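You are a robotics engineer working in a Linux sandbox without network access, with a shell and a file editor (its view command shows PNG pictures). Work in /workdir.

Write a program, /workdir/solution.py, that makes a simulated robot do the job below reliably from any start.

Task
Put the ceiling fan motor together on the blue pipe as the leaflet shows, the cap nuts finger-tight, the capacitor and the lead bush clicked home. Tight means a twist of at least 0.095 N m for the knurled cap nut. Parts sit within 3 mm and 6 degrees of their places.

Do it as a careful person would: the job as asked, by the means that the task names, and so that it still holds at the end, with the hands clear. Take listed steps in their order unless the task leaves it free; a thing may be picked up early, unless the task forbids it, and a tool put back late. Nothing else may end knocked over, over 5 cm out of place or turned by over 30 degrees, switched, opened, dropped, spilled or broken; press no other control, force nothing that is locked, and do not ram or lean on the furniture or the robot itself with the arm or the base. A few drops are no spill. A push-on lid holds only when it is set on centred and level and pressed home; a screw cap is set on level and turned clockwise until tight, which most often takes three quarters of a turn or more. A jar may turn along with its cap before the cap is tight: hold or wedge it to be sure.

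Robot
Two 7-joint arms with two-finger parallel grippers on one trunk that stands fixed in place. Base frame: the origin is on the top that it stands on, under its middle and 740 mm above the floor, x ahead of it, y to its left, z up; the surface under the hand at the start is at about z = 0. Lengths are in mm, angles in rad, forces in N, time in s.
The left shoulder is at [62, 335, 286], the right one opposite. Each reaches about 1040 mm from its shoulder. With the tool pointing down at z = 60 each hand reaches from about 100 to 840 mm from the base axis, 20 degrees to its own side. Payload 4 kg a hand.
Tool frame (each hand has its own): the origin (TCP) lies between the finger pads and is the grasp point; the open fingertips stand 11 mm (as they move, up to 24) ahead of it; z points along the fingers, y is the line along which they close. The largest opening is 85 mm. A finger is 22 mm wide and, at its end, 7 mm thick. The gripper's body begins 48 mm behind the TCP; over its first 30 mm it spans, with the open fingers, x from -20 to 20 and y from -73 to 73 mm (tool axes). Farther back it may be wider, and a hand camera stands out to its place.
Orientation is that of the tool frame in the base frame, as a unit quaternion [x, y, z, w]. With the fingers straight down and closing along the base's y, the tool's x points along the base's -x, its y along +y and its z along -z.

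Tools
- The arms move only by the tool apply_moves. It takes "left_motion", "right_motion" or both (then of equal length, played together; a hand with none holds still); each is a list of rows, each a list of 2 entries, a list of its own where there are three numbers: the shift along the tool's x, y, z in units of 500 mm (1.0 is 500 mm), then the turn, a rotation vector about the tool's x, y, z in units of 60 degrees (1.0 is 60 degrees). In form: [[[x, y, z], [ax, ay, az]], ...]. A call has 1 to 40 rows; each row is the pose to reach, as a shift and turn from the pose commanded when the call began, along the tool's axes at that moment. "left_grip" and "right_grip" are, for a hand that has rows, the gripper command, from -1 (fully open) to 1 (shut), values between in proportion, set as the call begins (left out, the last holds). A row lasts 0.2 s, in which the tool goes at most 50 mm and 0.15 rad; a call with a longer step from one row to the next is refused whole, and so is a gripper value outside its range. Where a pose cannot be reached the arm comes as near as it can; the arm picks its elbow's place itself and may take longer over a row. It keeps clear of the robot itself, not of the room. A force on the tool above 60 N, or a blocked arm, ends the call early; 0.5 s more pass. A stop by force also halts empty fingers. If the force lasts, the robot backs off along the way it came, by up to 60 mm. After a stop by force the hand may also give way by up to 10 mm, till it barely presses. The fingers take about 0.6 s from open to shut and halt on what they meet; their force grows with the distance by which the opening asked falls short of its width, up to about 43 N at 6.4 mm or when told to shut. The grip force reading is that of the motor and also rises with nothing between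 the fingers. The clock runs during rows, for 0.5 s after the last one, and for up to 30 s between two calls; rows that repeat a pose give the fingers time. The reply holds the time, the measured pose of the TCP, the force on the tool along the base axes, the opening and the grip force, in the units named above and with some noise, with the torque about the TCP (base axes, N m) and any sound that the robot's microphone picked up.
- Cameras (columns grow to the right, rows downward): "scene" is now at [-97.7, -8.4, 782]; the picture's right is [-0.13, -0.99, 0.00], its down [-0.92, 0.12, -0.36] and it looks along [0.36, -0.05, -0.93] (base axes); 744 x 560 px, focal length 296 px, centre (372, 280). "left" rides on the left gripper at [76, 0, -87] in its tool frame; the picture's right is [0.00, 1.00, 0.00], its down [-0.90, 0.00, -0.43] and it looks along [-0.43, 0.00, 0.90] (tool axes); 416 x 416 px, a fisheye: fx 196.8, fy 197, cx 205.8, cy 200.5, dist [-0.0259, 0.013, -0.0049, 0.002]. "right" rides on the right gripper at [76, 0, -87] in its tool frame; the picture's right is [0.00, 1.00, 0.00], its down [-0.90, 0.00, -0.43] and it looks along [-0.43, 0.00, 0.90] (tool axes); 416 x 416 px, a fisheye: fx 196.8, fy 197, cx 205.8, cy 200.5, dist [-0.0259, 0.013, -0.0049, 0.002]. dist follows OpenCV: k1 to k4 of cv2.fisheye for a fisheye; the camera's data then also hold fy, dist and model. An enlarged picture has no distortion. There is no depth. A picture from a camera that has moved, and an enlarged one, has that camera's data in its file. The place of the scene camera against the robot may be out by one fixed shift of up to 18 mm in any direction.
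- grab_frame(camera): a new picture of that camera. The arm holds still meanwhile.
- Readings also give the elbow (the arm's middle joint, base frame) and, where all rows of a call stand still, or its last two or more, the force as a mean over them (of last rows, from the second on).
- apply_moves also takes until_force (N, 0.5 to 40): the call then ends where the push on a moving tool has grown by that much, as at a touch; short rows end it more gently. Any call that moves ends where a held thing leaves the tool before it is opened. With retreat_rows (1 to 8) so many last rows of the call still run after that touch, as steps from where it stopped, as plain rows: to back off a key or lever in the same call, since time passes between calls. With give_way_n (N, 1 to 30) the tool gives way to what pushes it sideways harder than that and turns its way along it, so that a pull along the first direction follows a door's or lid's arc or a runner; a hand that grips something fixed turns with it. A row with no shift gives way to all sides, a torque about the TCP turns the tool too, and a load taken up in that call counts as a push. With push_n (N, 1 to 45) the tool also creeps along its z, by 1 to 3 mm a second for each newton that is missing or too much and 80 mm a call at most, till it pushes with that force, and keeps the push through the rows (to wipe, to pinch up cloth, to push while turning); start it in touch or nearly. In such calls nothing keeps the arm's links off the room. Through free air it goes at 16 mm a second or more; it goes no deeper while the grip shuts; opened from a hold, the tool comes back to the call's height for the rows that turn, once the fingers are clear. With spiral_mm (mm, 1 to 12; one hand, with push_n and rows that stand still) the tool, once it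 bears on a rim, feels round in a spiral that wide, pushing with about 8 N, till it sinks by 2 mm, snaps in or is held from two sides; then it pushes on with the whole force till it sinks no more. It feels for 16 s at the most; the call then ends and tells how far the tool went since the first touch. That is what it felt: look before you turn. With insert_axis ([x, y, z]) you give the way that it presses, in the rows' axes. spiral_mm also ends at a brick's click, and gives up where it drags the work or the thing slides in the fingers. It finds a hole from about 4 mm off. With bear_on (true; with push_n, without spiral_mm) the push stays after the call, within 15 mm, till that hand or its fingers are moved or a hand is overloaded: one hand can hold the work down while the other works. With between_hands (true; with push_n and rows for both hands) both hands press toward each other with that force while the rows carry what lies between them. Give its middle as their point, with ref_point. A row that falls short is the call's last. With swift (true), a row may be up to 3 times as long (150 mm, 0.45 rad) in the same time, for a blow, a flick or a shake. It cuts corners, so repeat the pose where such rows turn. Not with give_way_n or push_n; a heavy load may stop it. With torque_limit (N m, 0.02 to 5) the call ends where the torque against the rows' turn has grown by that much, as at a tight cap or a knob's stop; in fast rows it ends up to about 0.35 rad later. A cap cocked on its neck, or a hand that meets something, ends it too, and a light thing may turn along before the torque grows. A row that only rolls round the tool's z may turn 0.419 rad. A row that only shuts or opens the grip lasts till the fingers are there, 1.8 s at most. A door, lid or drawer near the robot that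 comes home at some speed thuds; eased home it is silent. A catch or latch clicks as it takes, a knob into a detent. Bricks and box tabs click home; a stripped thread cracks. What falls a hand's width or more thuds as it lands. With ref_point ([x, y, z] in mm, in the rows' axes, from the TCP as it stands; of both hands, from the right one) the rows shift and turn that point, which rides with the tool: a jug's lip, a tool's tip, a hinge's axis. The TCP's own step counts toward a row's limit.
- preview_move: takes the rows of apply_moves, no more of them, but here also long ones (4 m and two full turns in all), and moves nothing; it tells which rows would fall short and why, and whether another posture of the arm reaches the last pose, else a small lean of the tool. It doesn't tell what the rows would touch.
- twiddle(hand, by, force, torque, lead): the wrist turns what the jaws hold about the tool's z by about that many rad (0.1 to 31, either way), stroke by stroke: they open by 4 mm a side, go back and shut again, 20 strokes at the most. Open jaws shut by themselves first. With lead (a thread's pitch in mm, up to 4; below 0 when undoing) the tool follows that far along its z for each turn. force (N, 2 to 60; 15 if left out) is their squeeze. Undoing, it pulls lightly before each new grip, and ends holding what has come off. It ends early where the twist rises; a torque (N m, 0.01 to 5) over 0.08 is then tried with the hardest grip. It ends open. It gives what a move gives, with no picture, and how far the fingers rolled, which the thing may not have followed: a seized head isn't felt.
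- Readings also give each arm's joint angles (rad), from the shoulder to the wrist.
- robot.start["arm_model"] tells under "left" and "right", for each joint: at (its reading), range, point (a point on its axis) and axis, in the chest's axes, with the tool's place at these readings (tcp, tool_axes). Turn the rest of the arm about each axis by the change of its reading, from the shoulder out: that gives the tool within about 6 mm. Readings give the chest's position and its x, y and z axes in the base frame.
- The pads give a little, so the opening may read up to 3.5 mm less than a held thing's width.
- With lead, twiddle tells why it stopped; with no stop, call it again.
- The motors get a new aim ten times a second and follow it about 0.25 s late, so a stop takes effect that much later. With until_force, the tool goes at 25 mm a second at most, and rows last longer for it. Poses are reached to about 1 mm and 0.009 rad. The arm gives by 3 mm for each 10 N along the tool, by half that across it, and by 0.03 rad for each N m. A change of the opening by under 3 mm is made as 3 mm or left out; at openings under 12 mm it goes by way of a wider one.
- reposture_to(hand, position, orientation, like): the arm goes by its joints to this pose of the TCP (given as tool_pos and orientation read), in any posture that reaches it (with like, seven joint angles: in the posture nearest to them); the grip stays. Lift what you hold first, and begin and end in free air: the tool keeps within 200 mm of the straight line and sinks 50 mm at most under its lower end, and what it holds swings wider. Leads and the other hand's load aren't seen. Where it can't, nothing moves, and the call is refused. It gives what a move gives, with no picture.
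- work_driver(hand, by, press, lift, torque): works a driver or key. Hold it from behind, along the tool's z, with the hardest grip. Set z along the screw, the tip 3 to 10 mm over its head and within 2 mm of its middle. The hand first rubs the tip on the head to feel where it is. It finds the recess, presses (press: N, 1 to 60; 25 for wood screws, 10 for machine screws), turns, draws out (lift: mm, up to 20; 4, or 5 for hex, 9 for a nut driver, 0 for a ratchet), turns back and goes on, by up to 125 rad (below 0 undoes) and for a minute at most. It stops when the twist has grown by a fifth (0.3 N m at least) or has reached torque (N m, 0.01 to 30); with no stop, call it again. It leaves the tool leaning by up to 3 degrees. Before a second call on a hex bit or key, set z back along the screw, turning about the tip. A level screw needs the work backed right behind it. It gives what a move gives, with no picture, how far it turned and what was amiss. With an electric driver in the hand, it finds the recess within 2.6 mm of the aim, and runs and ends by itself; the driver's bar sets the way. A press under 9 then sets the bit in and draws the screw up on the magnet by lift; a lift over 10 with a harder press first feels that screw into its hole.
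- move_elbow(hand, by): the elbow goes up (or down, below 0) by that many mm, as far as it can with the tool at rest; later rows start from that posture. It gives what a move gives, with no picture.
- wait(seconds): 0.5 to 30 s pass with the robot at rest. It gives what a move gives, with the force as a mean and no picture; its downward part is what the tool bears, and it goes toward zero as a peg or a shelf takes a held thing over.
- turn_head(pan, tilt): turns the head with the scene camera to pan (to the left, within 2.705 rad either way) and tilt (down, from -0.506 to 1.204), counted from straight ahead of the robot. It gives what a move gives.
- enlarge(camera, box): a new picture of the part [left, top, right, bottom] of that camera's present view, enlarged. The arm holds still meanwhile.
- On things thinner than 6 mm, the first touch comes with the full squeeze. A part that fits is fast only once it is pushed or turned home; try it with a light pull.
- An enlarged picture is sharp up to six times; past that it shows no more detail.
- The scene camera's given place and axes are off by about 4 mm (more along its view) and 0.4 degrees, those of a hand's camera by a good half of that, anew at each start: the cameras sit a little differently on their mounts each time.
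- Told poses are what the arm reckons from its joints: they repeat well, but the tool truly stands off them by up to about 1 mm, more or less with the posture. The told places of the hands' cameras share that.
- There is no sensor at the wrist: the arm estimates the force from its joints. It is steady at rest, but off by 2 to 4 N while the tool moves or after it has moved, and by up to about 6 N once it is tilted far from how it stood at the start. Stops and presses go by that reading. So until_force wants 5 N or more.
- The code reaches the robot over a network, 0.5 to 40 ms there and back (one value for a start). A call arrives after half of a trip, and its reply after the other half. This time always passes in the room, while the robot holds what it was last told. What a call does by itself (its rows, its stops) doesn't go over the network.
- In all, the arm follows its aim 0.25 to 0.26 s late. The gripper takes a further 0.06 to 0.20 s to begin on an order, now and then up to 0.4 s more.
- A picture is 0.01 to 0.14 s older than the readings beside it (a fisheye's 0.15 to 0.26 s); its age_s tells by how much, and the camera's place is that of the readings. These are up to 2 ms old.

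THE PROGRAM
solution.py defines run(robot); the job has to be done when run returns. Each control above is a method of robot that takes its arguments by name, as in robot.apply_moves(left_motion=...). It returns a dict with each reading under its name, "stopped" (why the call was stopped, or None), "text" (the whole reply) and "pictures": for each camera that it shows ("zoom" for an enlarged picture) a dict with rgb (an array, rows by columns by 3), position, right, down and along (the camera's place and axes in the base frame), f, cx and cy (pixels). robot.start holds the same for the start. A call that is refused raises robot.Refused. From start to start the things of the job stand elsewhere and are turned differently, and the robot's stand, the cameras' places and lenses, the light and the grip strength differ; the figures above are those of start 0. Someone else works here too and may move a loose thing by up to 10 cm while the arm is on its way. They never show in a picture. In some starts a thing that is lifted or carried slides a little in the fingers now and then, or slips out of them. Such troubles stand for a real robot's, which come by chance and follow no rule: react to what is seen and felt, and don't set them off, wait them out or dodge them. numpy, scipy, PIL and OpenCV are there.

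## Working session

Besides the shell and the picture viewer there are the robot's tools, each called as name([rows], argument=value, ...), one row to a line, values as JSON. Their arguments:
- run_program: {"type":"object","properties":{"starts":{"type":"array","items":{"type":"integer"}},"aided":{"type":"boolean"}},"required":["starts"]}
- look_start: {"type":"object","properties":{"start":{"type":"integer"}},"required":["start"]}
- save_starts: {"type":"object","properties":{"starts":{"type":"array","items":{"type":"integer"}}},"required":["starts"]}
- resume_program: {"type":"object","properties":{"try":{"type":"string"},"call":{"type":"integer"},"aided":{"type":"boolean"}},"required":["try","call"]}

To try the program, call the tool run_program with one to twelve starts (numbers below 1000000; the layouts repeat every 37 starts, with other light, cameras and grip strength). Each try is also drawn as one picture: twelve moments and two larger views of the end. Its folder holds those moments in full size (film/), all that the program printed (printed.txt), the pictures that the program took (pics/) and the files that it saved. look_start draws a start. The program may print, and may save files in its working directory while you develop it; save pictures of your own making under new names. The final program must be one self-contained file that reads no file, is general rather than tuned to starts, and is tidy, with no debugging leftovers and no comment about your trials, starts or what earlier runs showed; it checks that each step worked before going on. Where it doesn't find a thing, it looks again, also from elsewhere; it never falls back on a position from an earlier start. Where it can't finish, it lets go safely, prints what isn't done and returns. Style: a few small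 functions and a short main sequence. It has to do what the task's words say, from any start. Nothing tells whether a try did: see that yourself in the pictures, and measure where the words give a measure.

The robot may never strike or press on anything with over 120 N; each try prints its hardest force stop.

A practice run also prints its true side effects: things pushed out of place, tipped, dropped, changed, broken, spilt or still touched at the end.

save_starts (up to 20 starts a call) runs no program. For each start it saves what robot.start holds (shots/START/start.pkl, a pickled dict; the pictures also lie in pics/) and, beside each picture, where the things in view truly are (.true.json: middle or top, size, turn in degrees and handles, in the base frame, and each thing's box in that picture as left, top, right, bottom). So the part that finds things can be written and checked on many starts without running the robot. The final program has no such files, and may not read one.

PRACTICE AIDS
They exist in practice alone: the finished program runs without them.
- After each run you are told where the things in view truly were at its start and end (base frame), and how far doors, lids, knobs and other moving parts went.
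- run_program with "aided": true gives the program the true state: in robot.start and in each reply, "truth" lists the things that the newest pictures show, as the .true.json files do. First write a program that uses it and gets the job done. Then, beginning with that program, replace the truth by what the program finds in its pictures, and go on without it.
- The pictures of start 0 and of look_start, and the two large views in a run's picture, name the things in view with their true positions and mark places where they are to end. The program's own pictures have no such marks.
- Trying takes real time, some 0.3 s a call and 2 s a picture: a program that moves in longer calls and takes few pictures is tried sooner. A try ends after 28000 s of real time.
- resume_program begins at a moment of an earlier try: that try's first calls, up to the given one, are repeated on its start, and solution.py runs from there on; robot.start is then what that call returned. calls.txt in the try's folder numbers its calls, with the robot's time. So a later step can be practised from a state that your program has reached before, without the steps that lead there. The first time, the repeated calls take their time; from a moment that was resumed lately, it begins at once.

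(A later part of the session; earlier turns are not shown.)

```bash
cd /workdir && ls && wc -l src/* && cat build.sh && cat src/a_geometry.py src/b_parts.py
```

```text
__pycache__
build.sh
dev
pics
runs
shots
solution.py
src
start0
  102 src/a_geometry.py
  154 src/b_parts.py
  250 src/c_vision.py
  146 src/d_arm.py
  131 src/e_bench.py
  157 src/f_steps.py
  550 src/g_shop.py
 1490 total
#!/bin/bash
# build.sh final | dev | fast  [steps to do] [cap on troubles]
cd /workdir
cat src/*.py | sed -e :a -e '/^\n*$/{$d;N;ba' -e '}' > solution.py
if [ "$1" != final ]; then (echo; echo "FAST, UPTO, CAP = $([ "$1" = fast ] && echo True || echo False), ${2:-None}, ${3:-10}"; cat dev/hooks.py) >> solution.py; fi
python3 -m py_compile solution.py && wc -l solution.py
"""Puts the ceiling fan motor together on the blue pipe, in the order of its leaflet.

Lengths are in mm and angles in rad. A pose is a 4 x 4 matrix in the base frame. The pose
of a part has its origin in the middle of the part's foot and its z along the part's axis.
"""
from contextlib import suppress
from dataclasses import dataclass, replace
from itertools import islice, product

import cv2
import numpy as np
from numpy.linalg import inv
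from scipy.ndimage import gaussian_filter1d
from scipy.spatial.transform import Rotation

UP = np.array([0., 0., 1.])
FULL_TURN = tuple(np.arange(24) * np.pi / 12)


class Failed(Exception):
    """A move or a step did not work."""


class Missing(Failed):
    """No part was found that can be taken."""


class NoWay(Failed):
    """The robot has refused a move."""


# ---------------------------------------------------------------- poses

def shift(x=0., y=0., z=0.):
    return np.array([[1, 0, 0, x], [0, 1, 0, y], [0, 0, 1, z], [0, 0, 0, 1.]])


def turn(x=0., y=0., z=0.):
    pose = np.eye(4)
    pose[:3, :3] = cv2.Rodrigues(np.array([x, y, z], float))[0]
    return pose


def at(pose):
    return pose[:3, 3]


def spin(pose):
    return Rotation.from_matrix(pose[:3, :3]).as_rotvec()


def heading(pose):
    return np.arctan2(pose[1, 0], pose[0, 0])


def carry(pose, points):
    return np.asarray(points) @ pose[:3, :3].T + at(pose)


def length(vectors):
    return np.linalg.norm(vectors, axis=-1)


def unit(vectors):
    return vectors / length(vectors)[..., None]


def apart(a, b):
    """Distance between two poses, seen from above."""
    return length(at(a)[:2] - at(b)[:2])


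def alike(a, b, distance, angle):
    return length(at(a) - at(b)) < distance and np.trace(a[:3, :3].T @ b[:3, :3]) > 1 + 2 * np.cos(angle)


def at_height(pose, z):
    return shift(z=z - pose[2, 3]) @ pose


def pointing(yaw, lean=0.):
    """Fingers down with the hand camera towards yaw; a positive lean raises the camera."""
    return turn(z=yaw) @ turn(y=-lean) @ np.diag([1., -1, -1, 1])


def ring(radius, x=0., count=16):
    angles = np.arange(count) * 2 * np.pi / count
    return np.column_stack([x + radius * np.cos(angles), radius * np.sin(angles)])


def disc(radius):
    return np.vstack([ring(radius, count=10), ring(radius / 2, count=5)])


def patch(xs, ys):
    return np.array(list(product(xs, ys)), float)


def raised(points, z):
    return np.column_stack([points, np.full(len(points), z)])


# ---------------------------------------------------------------- the things on the table

@dataclass
class Kind:
    """What a thing looks like, what room it takes and how it is held."""
    solids: tuple             # upright tubes: x, y, inner radius, outer radius, bottom, top
    level: float              # height of the marks
    marks: tuple = ()         # (colour, points seen from above), the first round; '-red' is any but red
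    yaws: tuple = (0.,)       # headings that look different
    least: float = .5         # how well the marks must agree
    edges: tuple = ()
    width: float = 0.         # between the pads
    grip: float = 2.          # height of the fingertips over the foot
    sides: tuple = FULL_TURN  # where the hand camera may be
    leans: tuple = (0, .17, -.17, .35, -.35, .52, -.52, .75, -.75)
    lean: float = .55         # how far the hand may lean against the axis while fitting it

    @property
    def radius(self):
        return max(np.hypot(x, y) + outer for x, y, _, outer, _, _ in self.solids)

    @property
    def height(self):
        return max(solid[-1] for solid in self.solids)


def rod(radius, top, x=0., y=0., bottom=0.):
    return x, y, -1e3, radius, bottom, top


def edge(contrast, *profile, xy=(0, 0)):
    """The outline of a turned shape, a profile of (radius, height); a radius below 0 is a hole's."""
    return np.array(contrast), np.array(profile, float), np.array([*xy, 0.])


LIGHT, RED, BRASS, BLUE, STEEL = np.array([[.6, .6, .6], [.8, -.8, 0], [.4, .4, -.8], [-.6, 0, .6], [0, .5, .8]])
PIPE = np.array([-.8, .3, .5])
STUDS = 53.4 * np.array([(1, 1), (-1, -1), (1, -1), (-1, 1)])
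STUD_ENDS = tuple(edge(STEEL, (2.4, 59.5), (3, 58.9), (3, 52), xy=xy) for xy in STUDS)
ON_PIPE = 38.    # height of the housing's foot
RIDGE, LEDGE = 15., 8.    # heights of the washers' rail
CUP = 31.5       # from the shaft to the cup of the clip
HALF_TURN = tuple(np.arange(36) * np.pi / 36)

LEAFLET = Kind(
    (rod(100, 0),), 10, yaws=tuple(np.radians(a + b) for a in range(0, 360, 90) for b in range(-15, 16, 3)),
    marks=(('neutral', disc(8)), ('neutral', patch((-6, 4), range(-195, 196, 15))),
           ('table', patch((-22,), range(-195, 196, 15))), ('table', patch((-10, 0), (-240, 240)))))
KINDS = {
    'pipe': Kind(
        ((0, 0, 59.5, 69.5, 0, 48.5), *(rod(14, 4, x) for x in (-82, 82))), 48.5,
        edges=(edge(PIPE, (69.5, 0), (69.5, 48.5)), edge(-LIGHT, (59.5, 48.5)), edge(-PIPE, (-59.5, 0), (-59.5, 48.5)))),
    'housing': Kind(
        (rod(69, 6), (0, 0, 56.5, 69, 0, 45), (0, 0, 56.5, 83, 32, 45), *(rod(3, 60, *xy, 45) for xy in STUDS)), 45,
        least=.3, width=42, grip=7, leans=(0,),
        marks=(('ruddy', ring(75, count=32)), ('grey', ring(61, count=32)), ('-ruddy', ring(61)), ('-ruddy', ring(92))),
        edges=(edge(RED, (83, 45)), edge(-RED, (66.2, 45)), edge(LIGHT, (21.05, 12)))),
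    'cover': Kind(
        (rod(83, 3.6), rod(63, 11), rod(23, 24)), 3, width=45, grip=13,
        marks=(('ruddy', np.vstack([ring(79, count=32), ring(58)])), ('-ruddy', ring(88, count=32)), ('-copper', ring(46))),
        edges=(edge(RED, (83, 0), (83, 3.5)), edge(LIGHT, (22.5, 24)),
               *(edge(-RED, (-3.6, 0), (-3.6, 3.5), xy=xy) for xy in STUDS))),
    'stator': Kind(
        (rod(56, 40), rod(7, 118)), 36, width=12, grip=74,
        edges=(edge(-LIGHT, (3.4, 118)), edge(LIGHT, (11.15, 37)))),
    'leaning stator': Kind(
        (rod(56, 60), rod(35, 122)), 36, least=.42, width=12, grip=74,
        marks=(('warm', np.vstack([ring(46, count=32), ring(31)])), ('-warm', disc(18)), ('-warm', ring(66)))),
    'rail': Kind(
        tuple(rod(24, 11, x) for x in range(-60, 61, 30)), 6, yaws=HALF_TURN,
        marks=(('warm', disc(10)), ('warm', patch(range(-72, 73, 12), (-16, 16))),
               ('-warm', patch(range(-72, 73, 12), (-29, 29))), ('-warm', patch((-90, 90), (-10, 0, 10))))),
    'rest': Kind(
        (rod(35, 25),), 25,
        marks=(('wood', ring(29)), ('wood', ring(25)), ('wood', ring(18)), ('table', ring(48)))),
    'clip': Kind(
        (rod(11, 16), rod(17, 16, CUP)), 16, yaws=tuple(np.arange(48) * np.pi / 24), width=21, grip=3,
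        marks=(('white', ring(8.5)), ('white', ring(15, CUP)), ('-white', disc(3)),
               ('-white', np.vstack([ring(15)[3:-2], ring(21, CUP)[np.r_[-5:6]]]))),
        edges=(edge(LIGHT, (10.5, 16)), edge(-LIGHT, (6.3, 16)), edge(LIGHT, (16.7, 16), xy=(CUP, 0))),
        sides=tuple(np.radians((-20, 0, 20, 160, 180, 200)))),
    'lying capacitor': Kind(
        tuple(rod(15, 27, x) for x in (-13, 0, 13)), 17, yaws=HALF_TURN, width=27, grip=4, sides=(0, np.pi),
        marks=(('grey', disc(9)), ('white', patch(range(-20, 21, 5), (-4, 4))),
               ('grey', patch(range(-20, 21, 5), (-9, 9))), ('table', patch(range(-20, 21, 5), (-19, 19))),
               ('-white', patch((-29, 29), (-8, 0, 8))))),
    'blue bearing': Kind(
        (rod(17.5, 11),), 11, least=.35, width=35,
        marks=(('bluer', ring(12.5)), ('lighter', ring(16)), ('lighter', ring(9)), ('-bluer', ring(7)), ('-lighter', ring(20))),
        edges=(edge(-BLUE, (10.4, 11)), edge(BLUE, (14.7, 11)))),
    'black bearing': Kind(
        (rod(16, 10),), 10, least=.35, width=32, grip=4,
        marks=(('lighter', ring(14.4)), ('lighter', ring(7.5)), ('-bluer', ring(12)),
               *(('-lighter', ring(radius)) for radius in (4, 11, 18))),
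        edges=(edge(LIGHT, (8.8, 10)), edge(-LIGHT, (13.2, 10)))),
    'capacitor': Kind(
        (rod(13.5, 48),), 48, width=27, grip=26, lean=.1,
        marks=(('white', ring(12.5)), ('neutral', disc(9)), ('-white', disc(9)), ('-neutral', ring(19)),
               ('table', ring(40))),
        edges=(edge(-LIGHT, (11.4, 48)),)),
    'spacer': Kind(
        (rod(11, 9),), 9, least=.6, width=22,
        marks=(('yellower', ring(9.6)), ('-yellower', ring(18)), ('-yellower', disc(2)), ('-warm', ring(18))),
        edges=(edge(BRASS, (11, 0), (11, 9)), edge(-LIGHT, (8.2, 9)))),
    'bush': Kind(
        (rod(10, 14),), 7, least=.8, width=20, grip=3, lean=.1,
        marks=(('dark', disc(8)), ('-dark', ring(18)), ('-neutral', ring(21))),
        edges=(edge(-LIGHT, (10, 0), (10, 13), (9, 14)), edge(-LIGHT, (3, 14)))),
    'nut': Kind(
        (rod(7, 15),), 7, least=.6, width=13.5, grip=3.5, lean=.1,
        marks=(('brass', disc(5)), ('-brass', ring(14))),
        edges=(edge(BRASS, (6.9, 0), (6.9, 8), (6.7, 10), (5.9, 12.2), (4.5, 13.8), (2.4, 14.8), (0, 15)),)),
    'washer': Kind(
        (rod(7, 3),), 18, width=14, grip=.5, lean=.8,
        marks=(('red', ring(5.2)), ('-red', ring(11))),
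        edges=(edge(RED, (7.1, 0), (7.1, 3)), edge(-RED, (-3.3, 0), (-3.3, 3)))),
}
HOUSING_ON_PIPE = replace(KINDS['housing'], level=ON_PIPE + KINDS['housing'].level, least=.5)


@dataclass(eq=False)
class Thing:
    name: str
    pose: np.ndarray
    score: float = 1.    # 0 once it was not there when it was to be taken

    @property
    def kind(self):
        return KINDS[self.name]

    @property
    def part(self):
        """Its name, however it lies."""
        return self.name.replace('lying ', '').replace('leaning ', '')

    def stands_for(self, old):
        """Whether this is a new sight of an old thing."""
        distance = apart(self.pose, old.pose)
        if self.part == old.part:
            return distance < old.kind.radius + 15
        return distance < 8 and 'rail' not in (self.name, old.name)

    def solids(self):
        """Its tubes in the base frame."""
        tubes = np.array(self.kind.solids, float)
        middles = carry(self.pose, raised(tubes[:, :2], 0))
        return np.column_stack([middles[:, :2], tubes[:, 2:4], tubes[:, 4:] + self.pose[2, 3]])

    def rims(self):
        """Points round it and under it."""
        rims = [raised(ring(outer, x, 12), min(top, 30)) for x, _, _, outer, _, top in self.kind.solids]
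        return carry(self.pose, np.vstack([*rims, np.zeros(3)]))
```

```bash
cd /workdir && cat src/c_vision.py
```

```text
# ---------------------------------------------------------------- seeing

def project(view, points):
    rays = np.asarray(points, float) - view['position']
    x, y, z = rays @ view['right'], rays @ view['down'], rays @ view['along']
    scale = 1 / np.maximum(z, 1e-3)
    if view.get('model') == 'fisheye':
        angle = np.arctan2(np.hypot(x, y), z)
        scale = angle * np.polyval([*view['dist'][::-1], 1], angle ** 2) / (np.hypot(x, y) + 1e-9)
    return np.stack([view['cx'] + view['f'] * x * scale, view['cy'] + view['f'] * y * scale], -1)


def carried_view(pose, view):
    axes = {name: pose[:3, :3] @ view[name] for name in ('right', 'down', 'along')}
    return dict(view, position=carry(pose, view['position']), **axes)


def corrected(view, error):
    """The view with its camera shifted and turned by six numbers, in the camera's own axes."""
    axes = np.array([view['right'], view['down'], view['along']])
    right, down, along = turn(*error[3:])[:3, :3] @ axes
    return dict(view, position=view['position'] + error[:3] @ axes, right=right, down=down, along=along)


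def colours_at(view, pixels):
    """Logarithms of red, green and blue at a two-dimensional array of pixels; nan off the picture."""
    pixels = np.clip(pixels - .5, -9, 9999).astype(np.float32)
    return cv2.remap(np.log(view['rgb'].astype(np.float32) + 4), pixels[..., 0], pixels[..., 1],
                     cv2.INTER_LINEAR, borderValue=(np.nan,) * 3)


HUES = {'table': [(-.2, -.24), (-.13, -.33)], 'neutral': [(0, -.08), (-.05, .08)], 'brown': [(.33, -.19)],
        'wood': [(.27, -.52)], 'brass': [(.22, -.95), (0, -.7), (.05, -1.1)], 'copper': [(.58, -.75)],
        'red': [(.74, -.27)], 'blue': [(-.3, .45)], 'pipe': [(-.75, .2)]}


def sort_colours(image):
    """A mask for each colour; hue and brightness are judged against the green of the table."""
    seen = ~np.isnan(image).any(-1)
    image = np.nan_to_num(image)
    hue = image[..., ::2] - image[..., 1:2]
    green = seen & (length(hue - HUES['table'][0]) < .12)
    if green.sum() > 500:
        hue += HUES['table'][0] - np.median(hue[green], 0) + (.02, 0)
    nearest = np.argmin([np.min([length((hue - h) * (1, .6)) for h in hues], 0) for hues in HUES.values()], 0)
    masks = {name: seen & (nearest == i) for i, name in enumerate(HUES)}
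    table = masks['table'].astype(np.float32)
    total, weight = (cv2.blur(cv2.blur(x, (61, 61)), (61, 61)) for x in (image[..., 1] * table, table))
    usual = (image[..., 1] * table).sum() / (table.sum() + 1)
    bright = image[..., 1] - (total + .01 * usual) / (weight + .01)
    masks['dark'] = (masks['neutral'] | masks['table']) & (bright < -.45)
    masks['table'] &= abs(bright) < .45
    masks['grey'] = masks['neutral'] & (bright > -.35)
    glaring = image[..., 1] > np.log(245)
    masks['white'] = masks['neutral'] & ((bright > .3) | glaring)
    masks['warm'] = masks['copper'] | masks['brown'] | masks['wood'] | masks['red']
    red, green, blue = np.moveaxis(cv2.GaussianBlur(image, (0, 0), .6) - cv2.GaussianBlur(image, (0, 0), 3), -1, 0)
    masks.update(seen=seen, ruddy=hue[..., 0] > .06, lighter=green > .03, bluer=blue - red > .06,
                 yellower=(green - blue > .06) | (glaring & (hue[..., 1] < -.2)))
    return {name: cv2.GaussianBlur(mask.astype(np.float32), (0, 0), .7) for name, mask in masks.items()}


class Plan:
    """The table seen from straight above, a pixel to the millimetre, sorted into colours."""
    LEVEL = 10.

    def __init__(self, views, low, high):
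        self.eye, self.low = views[0]['position'], np.round(low)
        self.xy = np.stack(np.meshgrid(*map(np.arange, self.low, high), indexing='ij'), -1)
        points = np.dstack([self.xy, np.full(self.xy.shape[:2], self.LEVEL)])
        image = np.full(points.shape, np.nan, np.float32)
        for view in views:
            image = np.where(np.isnan(image), colours_at(view, project(view, points)), image)
        for border in image[:3], image[-3:], image[:, :3], image[:, -3:]:
            border[:] = np.nan
        self.masks = sort_colours(image)

    def read(self, image, points):
        index = np.clip(np.round(points - self.low).astype(int), 0, np.array(image.shape) - 1)
        return image[index[..., 0], index[..., 1]]

    def share(self, colour, points):
        """How much of each set of points (on the last but one axis) has this colour."""
        share = self.read(self.masks[colour.lstrip('-')], points).mean(-1)
        return 1 - share if colour[0] == '-' else share

    def clearance(self, points):
        """How far each point is from all that is not bare table."""
        bare = cv2.blur(self.masks['table'], (7, 7)) > .5
        return self.read(cv2.distanceTransform(bare.astype(np.uint8), cv2.DIST_L2, 3), points)

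    def slide(self, xy, level, new_level):
        """Where the line of sight through xy at one height is at another."""
        return self.eye[:2] + (xy - self.eye[:2]) * (self.eye[2] - new_level) / (self.eye[2] - level)

    def share_at(self, colour, thing, points):
        return self.share(colour, self.slide(carry(thing.pose, raised(points, 0))[:, :2], thing.kind.level, self.LEVEL))

    def bare(self, thing):
        return self.share_at('table', thing, disc(thing.kind.radius))

    def takes_in(self, thing):
        return self.share_at('seen', thing, ring(thing.kind.radius + 4)) > .9

    def table(self):
        """The lowest and highest x and y of the table top."""
        _, labels, stats, _ = cv2.connectedComponentsWithStats((cv2.blur(self.masks['table'], (9, 9)) > .7).astype(np.uint8))
        points = self.xy[labels == 1 + np.argmax(stats[1:, cv2.CC_STAT_AREA])]
        return self.slide(np.percentile(points, (.2, 99.8), axis=0), self.LEVEL, 0)

    def find(self, kind):
        """(score, pose) of the places that show the marks of this kind, the best first."""
        scale = (self.eye[2] - self.LEVEL) / (self.eye[2] - kind.level)
        (colour, points), step = kind.marks[0], 1 + int(kind.radius // 50)
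        size = int(2 * abs(points).max()) + 5
        near = cv2.blur(self.masks[colour], (size, size)) > .06
        near &= cv2.blur(self.masks['table'], (size + 80, size + 80)) > .1
        spots, found = self.xy[::step, ::step][near[::step, ::step]], []
        first = self.share(colour, spots[:, None] + points * scale)
        for yaw in kind.yaws:
            xy, score = spots[first > kind.least], first[first > kind.least]
            for colour, points in kind.marks[1:]:
                score = score * self.share(colour, xy[:, None] + points @ turn(z=yaw)[:2, :2].T * scale)
                xy, score = xy[score > kind.least], score[score > kind.least]
            found.append(np.column_stack([score, xy, np.full(len(xy), yaw)]))
        found, results = np.vstack(found), []
        while len(found):
            best = found[np.argmax(found[:, 0])]
            same = length(found[:, 1:3] - best[1:3]) < 2 * kind.radius
            top = found[same & (found[:, 0] > .93 * best[0]) & (abs(found[:, 3] - best[3]) < .3)].mean(0)
            results.append((best[0], shift(*self.slide(top[1:3], self.LEVEL, kind.level)) @ turn(z=top[3])))
            found = found[~same]
        return results


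def likeliest(views, poses, contrast, inside, outside):
    """Of many poses of a thing, the one at which its points inside stand out most evenly from those outside."""
    poses = np.array(poses)

    def shades(view, points):
        placed = points @ poses[:, :3, :3].transpose(0, 2, 1) + poses[:, None, :3, 3]
        return colours_at(view, project(view, placed)) @ contrast

    pairs = [(shades(view, inside), shades(view, outside)) for view in views]
    clearness = np.min([(a.mean(1) - b.mean(1)) / (a.std(1) + b.std(1) + .2) for a, b in pairs], 0)
    return poses[np.argmax(np.nan_to_num(clearness, nan=-9))]


def turned_to_studs(views, pose, contrast, height):
    """The pose turned by up to 45 degrees, so that the places of the studs show this contrast."""
    inside, outside = (raised((STUDS[:, None] + points).reshape(-1, 2), height) for points in (disc(2), ring(5.5)))
    return likeliest(views, [pose @ turn(z=yaw) for yaw in np.arange(-.79, .79, .008)], contrast, inside, outside)


def tilted_stator(views, pose):
    """The stator's pose from two views: first the middle of its windings, then the bore of its shaft."""
    def tilts(pose, height, reach):
        return [pose @ shift(z=height) @ turn(x, y) @ shift(z=-height) for x, y in patch(*[np.arange(-reach, reach, .012)] * 2)]

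    windings = RED, *(raised(np.vstack([ring(r, count=24) for r in radii]), 36) for radii in ((31, 43, 49), (21, 62)))
    bore = -LIGHT, raised(disc(2.5), 118), raised(ring(4.6), 118)
    pose = likeliest(views, [shift(x, y, 3) @ pose for x, y in product(range(-24, 25), repeat=2)], *windings)
    pose = likeliest(views, [likeliest(views, tilts(pose, 36, .6) @ shift(z=z), *bore) for z in range(-6, 9, 2)], *bore)
    return likeliest(views, tilts(pose, 118, .12), *windings)


POINTS = 60


def outline(view, pose, edges):
    """Points of these edges as the view sees them, with their tangents and contrasts."""
    out = raised(ring(1, count=POINTS), 0) @ pose[:3, :3].T
    along, points = np.cross(pose[:3, 2], out), []
    for _, profile, middle in edges:
        radius, height = profile.T
        stack = carry(pose, middle) + abs(radius)[:, None, None] * out + height[:, None, None] * pose[:3, 2]
        across = np.cross(along, view['position'] - stack.mean(0))
        points.append(stack[np.argmax((stack * across).sum(-1) * np.sign(radius[0]), 0), np.arange(POINTS)])
    return np.vstack(points), np.tile(along, (len(edges), 1)), np.repeat([e[0] for e in edges], POINTS, 0)


def find_edges(view, pose, edges, reach):
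    """Where the picture shows each outline point, within reach mm: pixels, normals, found or not.

    The normals are scaled to the error that is expected: a pixel or 0.2 mm."""
    points, tangents, contrasts = outline(view, pose, edges)
    pixels, scale = project(view, points), view['f'] / length(points.mean(0) - view['position'])
    along = unit(project(view, points + .1 * tangents) - pixels)
    normals, span = along[:, ::-1] * (-1, 1), max(2, reach * scale)
    steps = np.arange(-span - 2, span + 2.1, .5)
    lines = pixels[:, None] + normals[:, None] * steps[:, None]
    profile = np.mean([colours_at(view, lines + k * along[:, None]) for k in (-1.5, 0, 1.5)], 0)
    fall = -np.nan_to_num(gaussian_filter1d((profile * contrasts[:, None]).sum(-1), 2, axis=1, order=1))
    peak = 4 + np.argmax(fall[:, 4:-4], 1)
    before, top, after = (fall[np.arange(len(peak)), peak + k] for k in (-1, 0, 1))
    offset = steps[peak] + np.clip(.25 * (before - after) / np.minimum(before - 2 * top + after, -1e-9), -.5, .5)
    found = (top >= before) & (top >= after) & (top > .015)
    return pixels + normals * offset[:, None], normals / max(1, .2 * scale), found


def fit(model, spread, reach):
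    """Fits model(x), a list of (view, pose, edges), to the pictures; x is expected within spread of 0.

    Each edge may also look a little too wide or narrow. Returns x and the share of the outline confirmed."""
    spread, x = np.array(spread, float), np.zeros(len(spread))
    for span in reach * np.array([1, .7, .4, .2, .15, .15]):
        pixels, normals, found = map(np.concatenate, zip(*(find_edges(*m, span) for m in model(x * spread))))

        def miss(x):
            drawn = np.vstack([project(m[0], outline(*m)[0]) for m in model(x * spread)])
            return ((drawn - pixels) * normals).sum(1)

        left, widths = miss(x), .7 * np.repeat(np.eye(len(found) // POINTS), POINTS, 0)
        slopes = np.column_stack([(miss(x + 1e-3 * d) - left) / 1e-3 for d in np.eye(len(x))] + [widths])
        prior, step = np.pad(x, (0, widths.shape[1])), np.zeros(slopes.shape[1])
        for scale in np.geomspace(2 * max(np.median(abs(left)), 1), 1, 8):
            weight = .2 * found / (1 + ((left + slopes @ step) / scale) ** 2) ** 2
            step = np.linalg.solve(slopes.T @ (weight[:, None] * slopes) + np.eye(len(step)), -slopes.T @ (weight * left) - prior)
        x = x + step[:len(x)]
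    return x * spread, np.mean(found & (abs(left + slopes @ step) < 1))


def refine(views, pose, edges, spread, reach=3.):
    """The pose, shifted and turned in its own axes until its edges lie on those in the views, and how well."""
    def moved(x):
        return pose @ shift(*x[:3]) @ turn(*x[3:])

    x, quality = fit(lambda x: [(view, moved(x), edges) for view in views], spread, reach)
    return moved(x), quality


def locate(view, part):
    """The pose of a part in a close view, which may show it a few millimetres off, or None."""
    lying = part.pose[2, 2] < .5
    spread = {'stator': (1, 1, 1, .015, .015, 0), 'housing': (1, 1, 1, .01, .01, 0)}.get(part.name, (2, 2, .1, 0, 0, .03))
    best, pose = 0, None
    for xy in np.vstack([(0, 0), ring(4.5, count=6)])[:7 if part.name != 'stator' else 1]:
        found, quality = refine([view], shift(*xy) @ part.pose, part.kind.edges, (.1, 2, 2, .02, 0, 0) if lying else spread)
        if quality > max(best + .05, .55 if part.name == 'stator' else .3):
            best, pose = quality, found
        if best > .85:
            break
    return None if lying and best and not shows_dark_end(view, pose) else pose


def shows_dark_end(view, pose):
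    shades = colours_at(view, project(view, carry(pose, raised(disc(8), 48))[None]))
    return np.median(shades[..., 1]) < np.log(np.median(view['rgb'][..., 1]) + 4) - .5
```

```bash
cd /workdir && cat src/d_arm.py src/e_bench.py
```

```text
# ---------------------------------------------------------------- an arm

UPPER_ARM, FOREARM, HAND = 420.8, 314.4, 309.5
LIMITS = np.array([3, 2.15, 3, 2.5, 3, 2, 3])
OPEN = 85.


def fingertip(gap):
    """How far the fingertips stand ahead of the TCP."""
    return np.sqrt(56 ** 2 - (gap / 2 - 6.2) ** 2) - 31.8


def hand_balls(poses, gap):
    """Balls (x, y, z, radius) that fill the hand and its camera at each of these poses."""
    half, tip = gap / 2, fingertip(gap)
    finger = (7.3, 3.5, 4, 3.7), (7.3, 3.5, 12, 3.7), (5, 7, 23, 7), (5, 8, 35, 7), (5, 16, 44, 8), (5, 23.5, 53, 8)
    side = [(way * x, half + y, tip - z, radius) for x, y, z, radius in finger for way in (-1, 1)]
    side += [(0, 56 + .12 * gap, -76, 14), (0, 25, -68, 20), (58, 30, -152, 27)]
    middle = [(0, 0, -68, 20), (0, 0, -115, 40), (-35, 0, -102, 22), (45, 0, -110, 25), (81, 0, -99, 22),
              (58, 0, -152, 27), (0, 0, -170, 46), (0, 0, -240, 46), (0, 0, -HAND, 50)]
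    balls = np.vstack([side, np.array(side) * (1, -1, 1, 1), middle])
    return np.vstack([np.column_stack([carry(pose, balls[:, :3]), balls[:, 3]]) for pose in poses])


class Arm:
    def __init__(self, robot, side):
        self.robot, self.side, self.left = robot, side, 1 if side == 'left' else -1
        self.shoulder = np.array([60., 330. * self.left, 286.])
        self.heard_snap = False
        self.call('wait', seconds=.5)
        self.lens = carried_view(inv(self.pose), robot.grab_frame(camera=side)['pictures'][side])
        self.lens_error = np.zeros(6)
        self.load = None    # the thing in the fingers, with its pose in the tool frame
        self.parked = False

    def call(self, control, **arguments):
        """Returns why the control was stopped, if it was."""
        try:
            self.reply = getattr(self.robot, control)(**arguments)
        except self.robot.Refused as refusal:
            raise NoWay(f'{control} was refused: {refusal}')
        self.gap = self.reply[f'{self.side}_finger_gap']
        self.pose = shift(*self.reply[f'{self.side}_tool_pos'])
        self.pose[:3, :3] = Rotation.from_quat(self.reply[f'{self.side}_orientation']).as_matrix()
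        self.heard_snap |= 'snap' in self.reply['text'].partition('heard:')[2]
        return self.reply['stopped']

    def joints_for(self, pose):
        """Joint angles that reach the pose with the elbow up, or None."""
        wrist = at(pose) - HAND * pose[:3, 2] - self.shoulder
        reach, swing = length(wrist), np.arctan2(wrist[1], wrist[0])
        if not 250 < reach < 730:
            return None
        shoulder = np.arccos(wrist[2] / reach) - np.arccos((UPPER_ARM ** 2 + reach ** 2 - FOREARM ** 2) / (2 * UPPER_ARM * reach))
        elbow = np.arccos((reach ** 2 - UPPER_ARM ** 2 - FOREARM ** 2) / (2 * UPPER_ARM * FOREARM))
        hand = (turn(z=swing) @ turn(y=shoulder + elbow)).T @ pose @ turn(z=np.pi)
        way = 1 if hand[0, 2] >= -.5 * abs(hand[1, 2]) else -1
        return np.array([swing, shoulder, 0, elbow, np.arctan2(way * hand[1, 2], way * hand[0, 2]),
                         way * np.arccos(np.clip(hand[2, 2], -1, 1)), np.arctan2(way * hand[2, 1], -way * hand[2, 0])])

    def pose_for(self, joints):
        swing, shoulder, _, elbow, twist, bend, roll = joints
        wrist = shift(*self.shoulder) @ turn(z=swing) @ turn(y=shoulder) @ shift(z=UPPER_ARM) @ turn(y=elbow) @ shift(z=FOREARM)
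        return wrist @ turn(z=twist) @ turn(y=bend) @ turn(z=roll - np.pi) @ shift(z=HAND)

    def swung(self, pose, share):
        """The pose swung round the shoulder, from straight ahead (share 0) to where it is (share 1)."""
        x, y, _ = at(pose) - HAND * pose[:3, 2] - self.shoulder
        return shift(*self.shoulder) @ turn(z=(share - 1) * np.arctan2(y, x)) @ shift(*-self.shoulder) @ pose

    def jump(self, pose):
        """Goes to the pose by the joints, and back again if it meets something."""
        signs = (-1, 1, 1, 1, 1, 1, 1) if self.left > 0 else (1, 1, -1, 1, -1, 1, -1)
        joints, start = self.joints_for(pose), self.pose
        if joints is None:
            raise Failed('the arm cannot get there')
        self.parked = False
        stopped = self.reposture(pose, like=(joints * signs).tolist())
        if stopped and 'left the tool' not in stopped:
            self.reposture(start)
        if stopped:
            raise Failed(stopped)

    def reposture(self, pose, **like):
        return self.call('reposture_to', hand=self.side, position=at(pose).tolist(),
                         orientation=Rotation.from_matrix(pose[:3, :3]).as_quat().tolist(), **like)

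    def rows(self, poses):
        changes = [inv(self.pose) @ pose for pose in poses]
        return {f'{self.side}_motion': [[(at(c) / 500).tolist(), (spin(c) * 3 / np.pi).tolist()] for c in changes]}

    def line(self, goal, step):
        change = inv(self.pose) @ goal
        count = min(int(max(length(at(change)) / step, length(spin(change)) / .14)) + 1, 39)
        return [self.pose @ shift(*at(change) * t) @ turn(*spin(change) * t) for t in np.arange(1, count + 1) / count]

    def move(self, goal, step=40.):
        """Goes to the pose in a straight line through free air."""
        stopped = self.call('apply_moves', **self.rows(self.line(goal, step) + [goal]))
        if stopped or not alike(self.pose, goal, 6, .06):
            raise Failed(stopped or 'the arm fell short')

    def feel(self, goal, force=7., step=2.):
        """Goes slowly towards the pose until it meets this force."""
        self.call('apply_moves', until_force=force, **self.rows(self.line(goal, step)))

    def spiral(self):
        """Feels round for the way down."""
        self.call('apply_moves', push_n=10, spiral_mm=4, insert_axis=(-self.pose[2, :3]).tolist(), **self.rows([self.pose]))

    def can_follow(self, poses):
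        return 'fall short' not in self.robot.preview_move(**self.rows(poses))['text']

    def grip(self, gap):
        if abs(gap - self.gap) > 3:
            self.call('apply_moves', **{f'{self.side}_grip': 1 - 2 * gap / OPEN}, **self.rows([self.pose]))

    def holds(self, kind):
        return kind.width - 4.5 < self.gap < kind.width + 2.5

    def lost_load(self):
        """Whether the load has left the fingers; if so it is forgotten."""
        self.call('wait', seconds=1)
        if not self.holds(self.load.kind):
            self.load = None
        return not self.load

    def foot(self):
        """How high the foot of the load is."""
        return (self.pose @ self.load.pose)[2, 3]

    def camera(self, pose):
        return carried_view(pose, self.lens)

    def look(self, points):
        """An enlarged picture of these points from the hand's camera."""
        pixels = project(self.camera(self.pose), points)
        middle = np.clip((pixels.max(0) + pixels.min(0)) / 2, 35, 381)
        half = max(35, np.ptp(pixels, axis=0).max() / 2 + 12)
        box = np.clip([*(middle - half), *(middle + half)], 0, 416)
        return corrected(self.robot.enlarge(camera=self.side, box=box.tolist())['pictures']['zoom'], self.lens_error)

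    def look_at(self, pose, edges):
        return self.look(outline(self.camera(self.pose), pose, edges)[0])


# ---------------------------------------------------------------- what is known of the table

ROBOT = np.array([rod(52, 75), rod(34, 135, 36, bottom=100), rod(35, 200, -10), rod(40, 400, -45, bottom=200),
                  rod(52, 340, 60, 330), rod(52, 340, 60, -330)])


class Bench:
    def __init__(self, plan):
        housings, leaflets = plan.find(HOUSING_ON_PIPE), plan.find(LEAFLET)
        if not housings or not leaflets:
            raise Failed('the housing or the leaflet is not to be seen')
        self.leaflet, self.walls = leaflets[0][1], plan.table()
        self.set_site(housings[0][1] @ turn(z=np.round(heading(self.leaflet) / (np.pi / 2) - 1) * np.pi / 2))
        self.loose = []
        self.unseen = self.spots = np.zeros((0, 2))
        self.clearance = np.zeros(0)

    def set_site(self, pose):
        """Notes where the empty housing stands on the pipe; its x is towards the right of the leaflet."""
        self.site, self.housing = at_height(pose, 0), Thing('housing', at_height(pose, ON_PIPE))
        self.fixed = [Thing('pipe', self.site), self.housing]

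    def room(self, balls, loose):
        """The distance from each ball to each obstacle: tubes, the leaflet on its easel, and the walls."""
        x, y, inner, outer, bottom, top = np.vstack([ROBOT] + [thing.solids() for thing in self.fixed + loose]).T
        radial = np.hypot(balls[:, :1] - x, balls[:, 1:2] - y)
        side, level = np.maximum(inner - radial, radial - outer), np.maximum(bottom - balls[:, 2:3], balls[:, 2:3] - top)
        tubes = np.where((side > 0) & (level > 0), np.hypot(side, level), np.maximum(side, level))
        x, y, z = carry(inv(self.leaflet), balls[:, :3]).T
        leaflet = np.max([.5 * z - .866 * (x + 16), abs(y) - 222, z - 268, x - 190], 0)
        walls = np.minimum(balls[:, :2] - self.walls[0] + (100, 0), self.walls[1] - balls[:, :2]).min(1)
        return np.column_stack([tubes, leaflet, np.where(balls[:, 2] > 30, walls, 999)]) - balls[:, 3:]

    def room_at(self, places, height, loose):
        return self.room(raised(raised(places, height), 0), loose).min(1)

    def others(self, thing):
        """What the hand has to keep clear of when it takes this thing."""
        return [other for other in self.loose if other is not thing and (thing.name, other.name) != ('washer', 'rail')]

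    def hidden(self, eye, point, loose):
        line = point + (eye - point) * np.linspace(.1, 1, 120)[:, None] ** 2
        return self.room(raised(line, 0), loose)[:, :-1].min() < 0

    def update(self, plan):
        """Takes in the things that the plan shows, and forgets those that it shows to be gone."""
        found, fitted = [], {thing.name for thing in self.fixed} - {'nut', 'washer'}
        old = [thing for thing in self.loose if plan.bare(thing) < .9 and (thing.score or not plan.takes_in(thing))]
        for name, kind in KINDS.items():
            for score, pose in plan.find(kind) if kind.marks else ():
                new = Thing(name, pose, score)
                bigger = [thing for thing in old if thing.kind.radius > 1.4 * kind.radius and thing.part != new.part]
                if new.part not in fitted and plan.takes_in(new) and not self.explained(new, plan, found + bigger):
                    found.append(self.settled(new, plan, found + old))
                    old = [thing for thing in old
                           if not new.stands_for(thing) and not (thing.part == new.part and plan.bare(thing) > .4)]
        self.loose = found + old
        self.unseen = self.unseen[plan.share('table', plan.slide(self.unseen, 0, plan.LEVEL)[:, None] + disc(6)) < .6]

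    def explained(self, thing, plan, known):
        """Whether the line of sight to a supposed thing meets one that is known."""
        level = thing.kind.level if thing.name == 'washer' else 5
        end = np.append(plan.slide(at(thing.pose)[:2], thing.kind.level, level), level)
        return self.hidden(plan.eye, end, known) or self.room(raised([end], 4), known).min() < 0

    def settled(self, thing, plan, known):
        """The thing as it lies: the housing maybe on the pipe, a washer on its rail, a capacitor's print towards x."""
        xy = at(thing.pose)[:2]
        if thing.name == 'lying capacitor':
            ahead, behind = (plan.share_at('lighter', thing, way * patch(range(4, 18), range(-7, 8))) for way in (1, -1))
            thing.pose = thing.pose @ turn(z=np.pi * (behind > ahead))
        if thing.name == 'housing':
            on_pipe = shift(*plan.slide(xy, thing.kind.level, HOUSING_ON_PIPE.level), ON_PIPE)
            thing.pose = (on_pipe if apart(on_pipe, self.site) < 40 else thing.pose) @ turn(z=heading(self.site))
        if thing.name == 'washer':
            thing.pose = shift(*plan.slide(xy, thing.kind.level, 3))
            for rail in (other for other in known if other.name == 'rail'):
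                x, y, _ = carry(inv(rail.pose), np.append(xy, 0))
                if abs(x) < 85 and abs(y) < 23:
                    z, yaw = (RIDGE, 0) if abs(y) < 7.5 else (LEDGE, np.sign(y) * np.pi / 2)
                    thing.pose = shift(*xy, z) @ turn(z=heading(rail.pose) + yaw)
        return thing

    def start_over(self, plan):
        """Takes in a plan of the whole table."""
        self.walls, self.leaflet = plan.table(), (plan.find(LEAFLET) or [(0, self.leaflet)])[0][1]
        cells, self.spots = (patch(*(np.arange(low + 20, high - 15, step) for low, high in self.walls.T)) for step in (10, 25))
        x, y, _ = carry(inv(self.leaflet), raised(cells, 0)).T
        self.unseen = cells[((x < -25) | (abs(y) > 240)) & (length(cells) > 100)]
        self.update(plan)
        sure = [thing for thing in self.loose if thing.score > .65 or thing.kind.radius > 20]
        self.unseen = self.unseen[(self.room_at(self.unseen, 2, sure) > 7) & (self.room_at(self.unseen, 40, []) > 5)]
        self.clearance = plan.clearance(self.spots)

    def hiding_place(self):
        """Places that no camera has seen, the middle of them first; wide ones near the housing are likeliest."""
        near = length(self.unseen[:, None] - self.unseen) < 70
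        best = np.argmax(np.minimum(near.sum(1), 50) - length(self.unseen - at(self.site)[:2]) / 8)
        others = self.unseen[near[best]]
        return np.vstack([self.unseen[best], others[::1 + len(others) // 8]])

    def mark_seen(self, eye, middle):
        distances = length(self.unseen - middle)
        self.unseen = self.unseen[[d > 110 or self.hidden(eye, np.append(xy, 5), self.loose)
                                   for xy, d in zip(self.unseen, distances)]]

    def free_spots(self, radius):
        """(cost, xy) of the best bare places for a thing this big."""
        room = np.min([self.clearance, *(self.room_at(self.spots, z, self.loose) for z in (2, 40))], 0) - radius
        away = length(self.spots - at(self.site)[:2]) - radius
        costs = away / 60 + np.maximum(50 - room, 0) / 4 + np.maximum(200 - self.spots[:, 0], 0) / 20
        costs[(room < 8) | (away < 120)] = np.inf
        return [(costs[i], self.spots[i]) for i in np.argsort(costs)[:80] if costs[i] < np.inf]

    def count(self, name):
        return sum(thing.part == name for thing in self.loose)

    def lacks(self, names):
        """Whether fewer parts are known than this list names."""
        return any(self.count(name) < names.count(name) for name in names)

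    def in_the_way(self, name):
        """The parts that may crowd the one of this name, or cover it if it is not known, the likeliest first."""
        wanted = [thing for thing in self.loose if thing.part == name]
        others = [thing for thing in self.loose if thing.kind.width and thing.part != name]
        if not wanted:
            return sorted((thing for thing in others if thing.kind.radius > 50), key=lambda thing: thing.kind.radius)
        gaps = {thing: apart(thing.pose, wanted[0].pose) - thing.kind.radius for thing in others}
        return sorted((thing for thing in others if gaps[thing] < 70), key=gaps.get)
```

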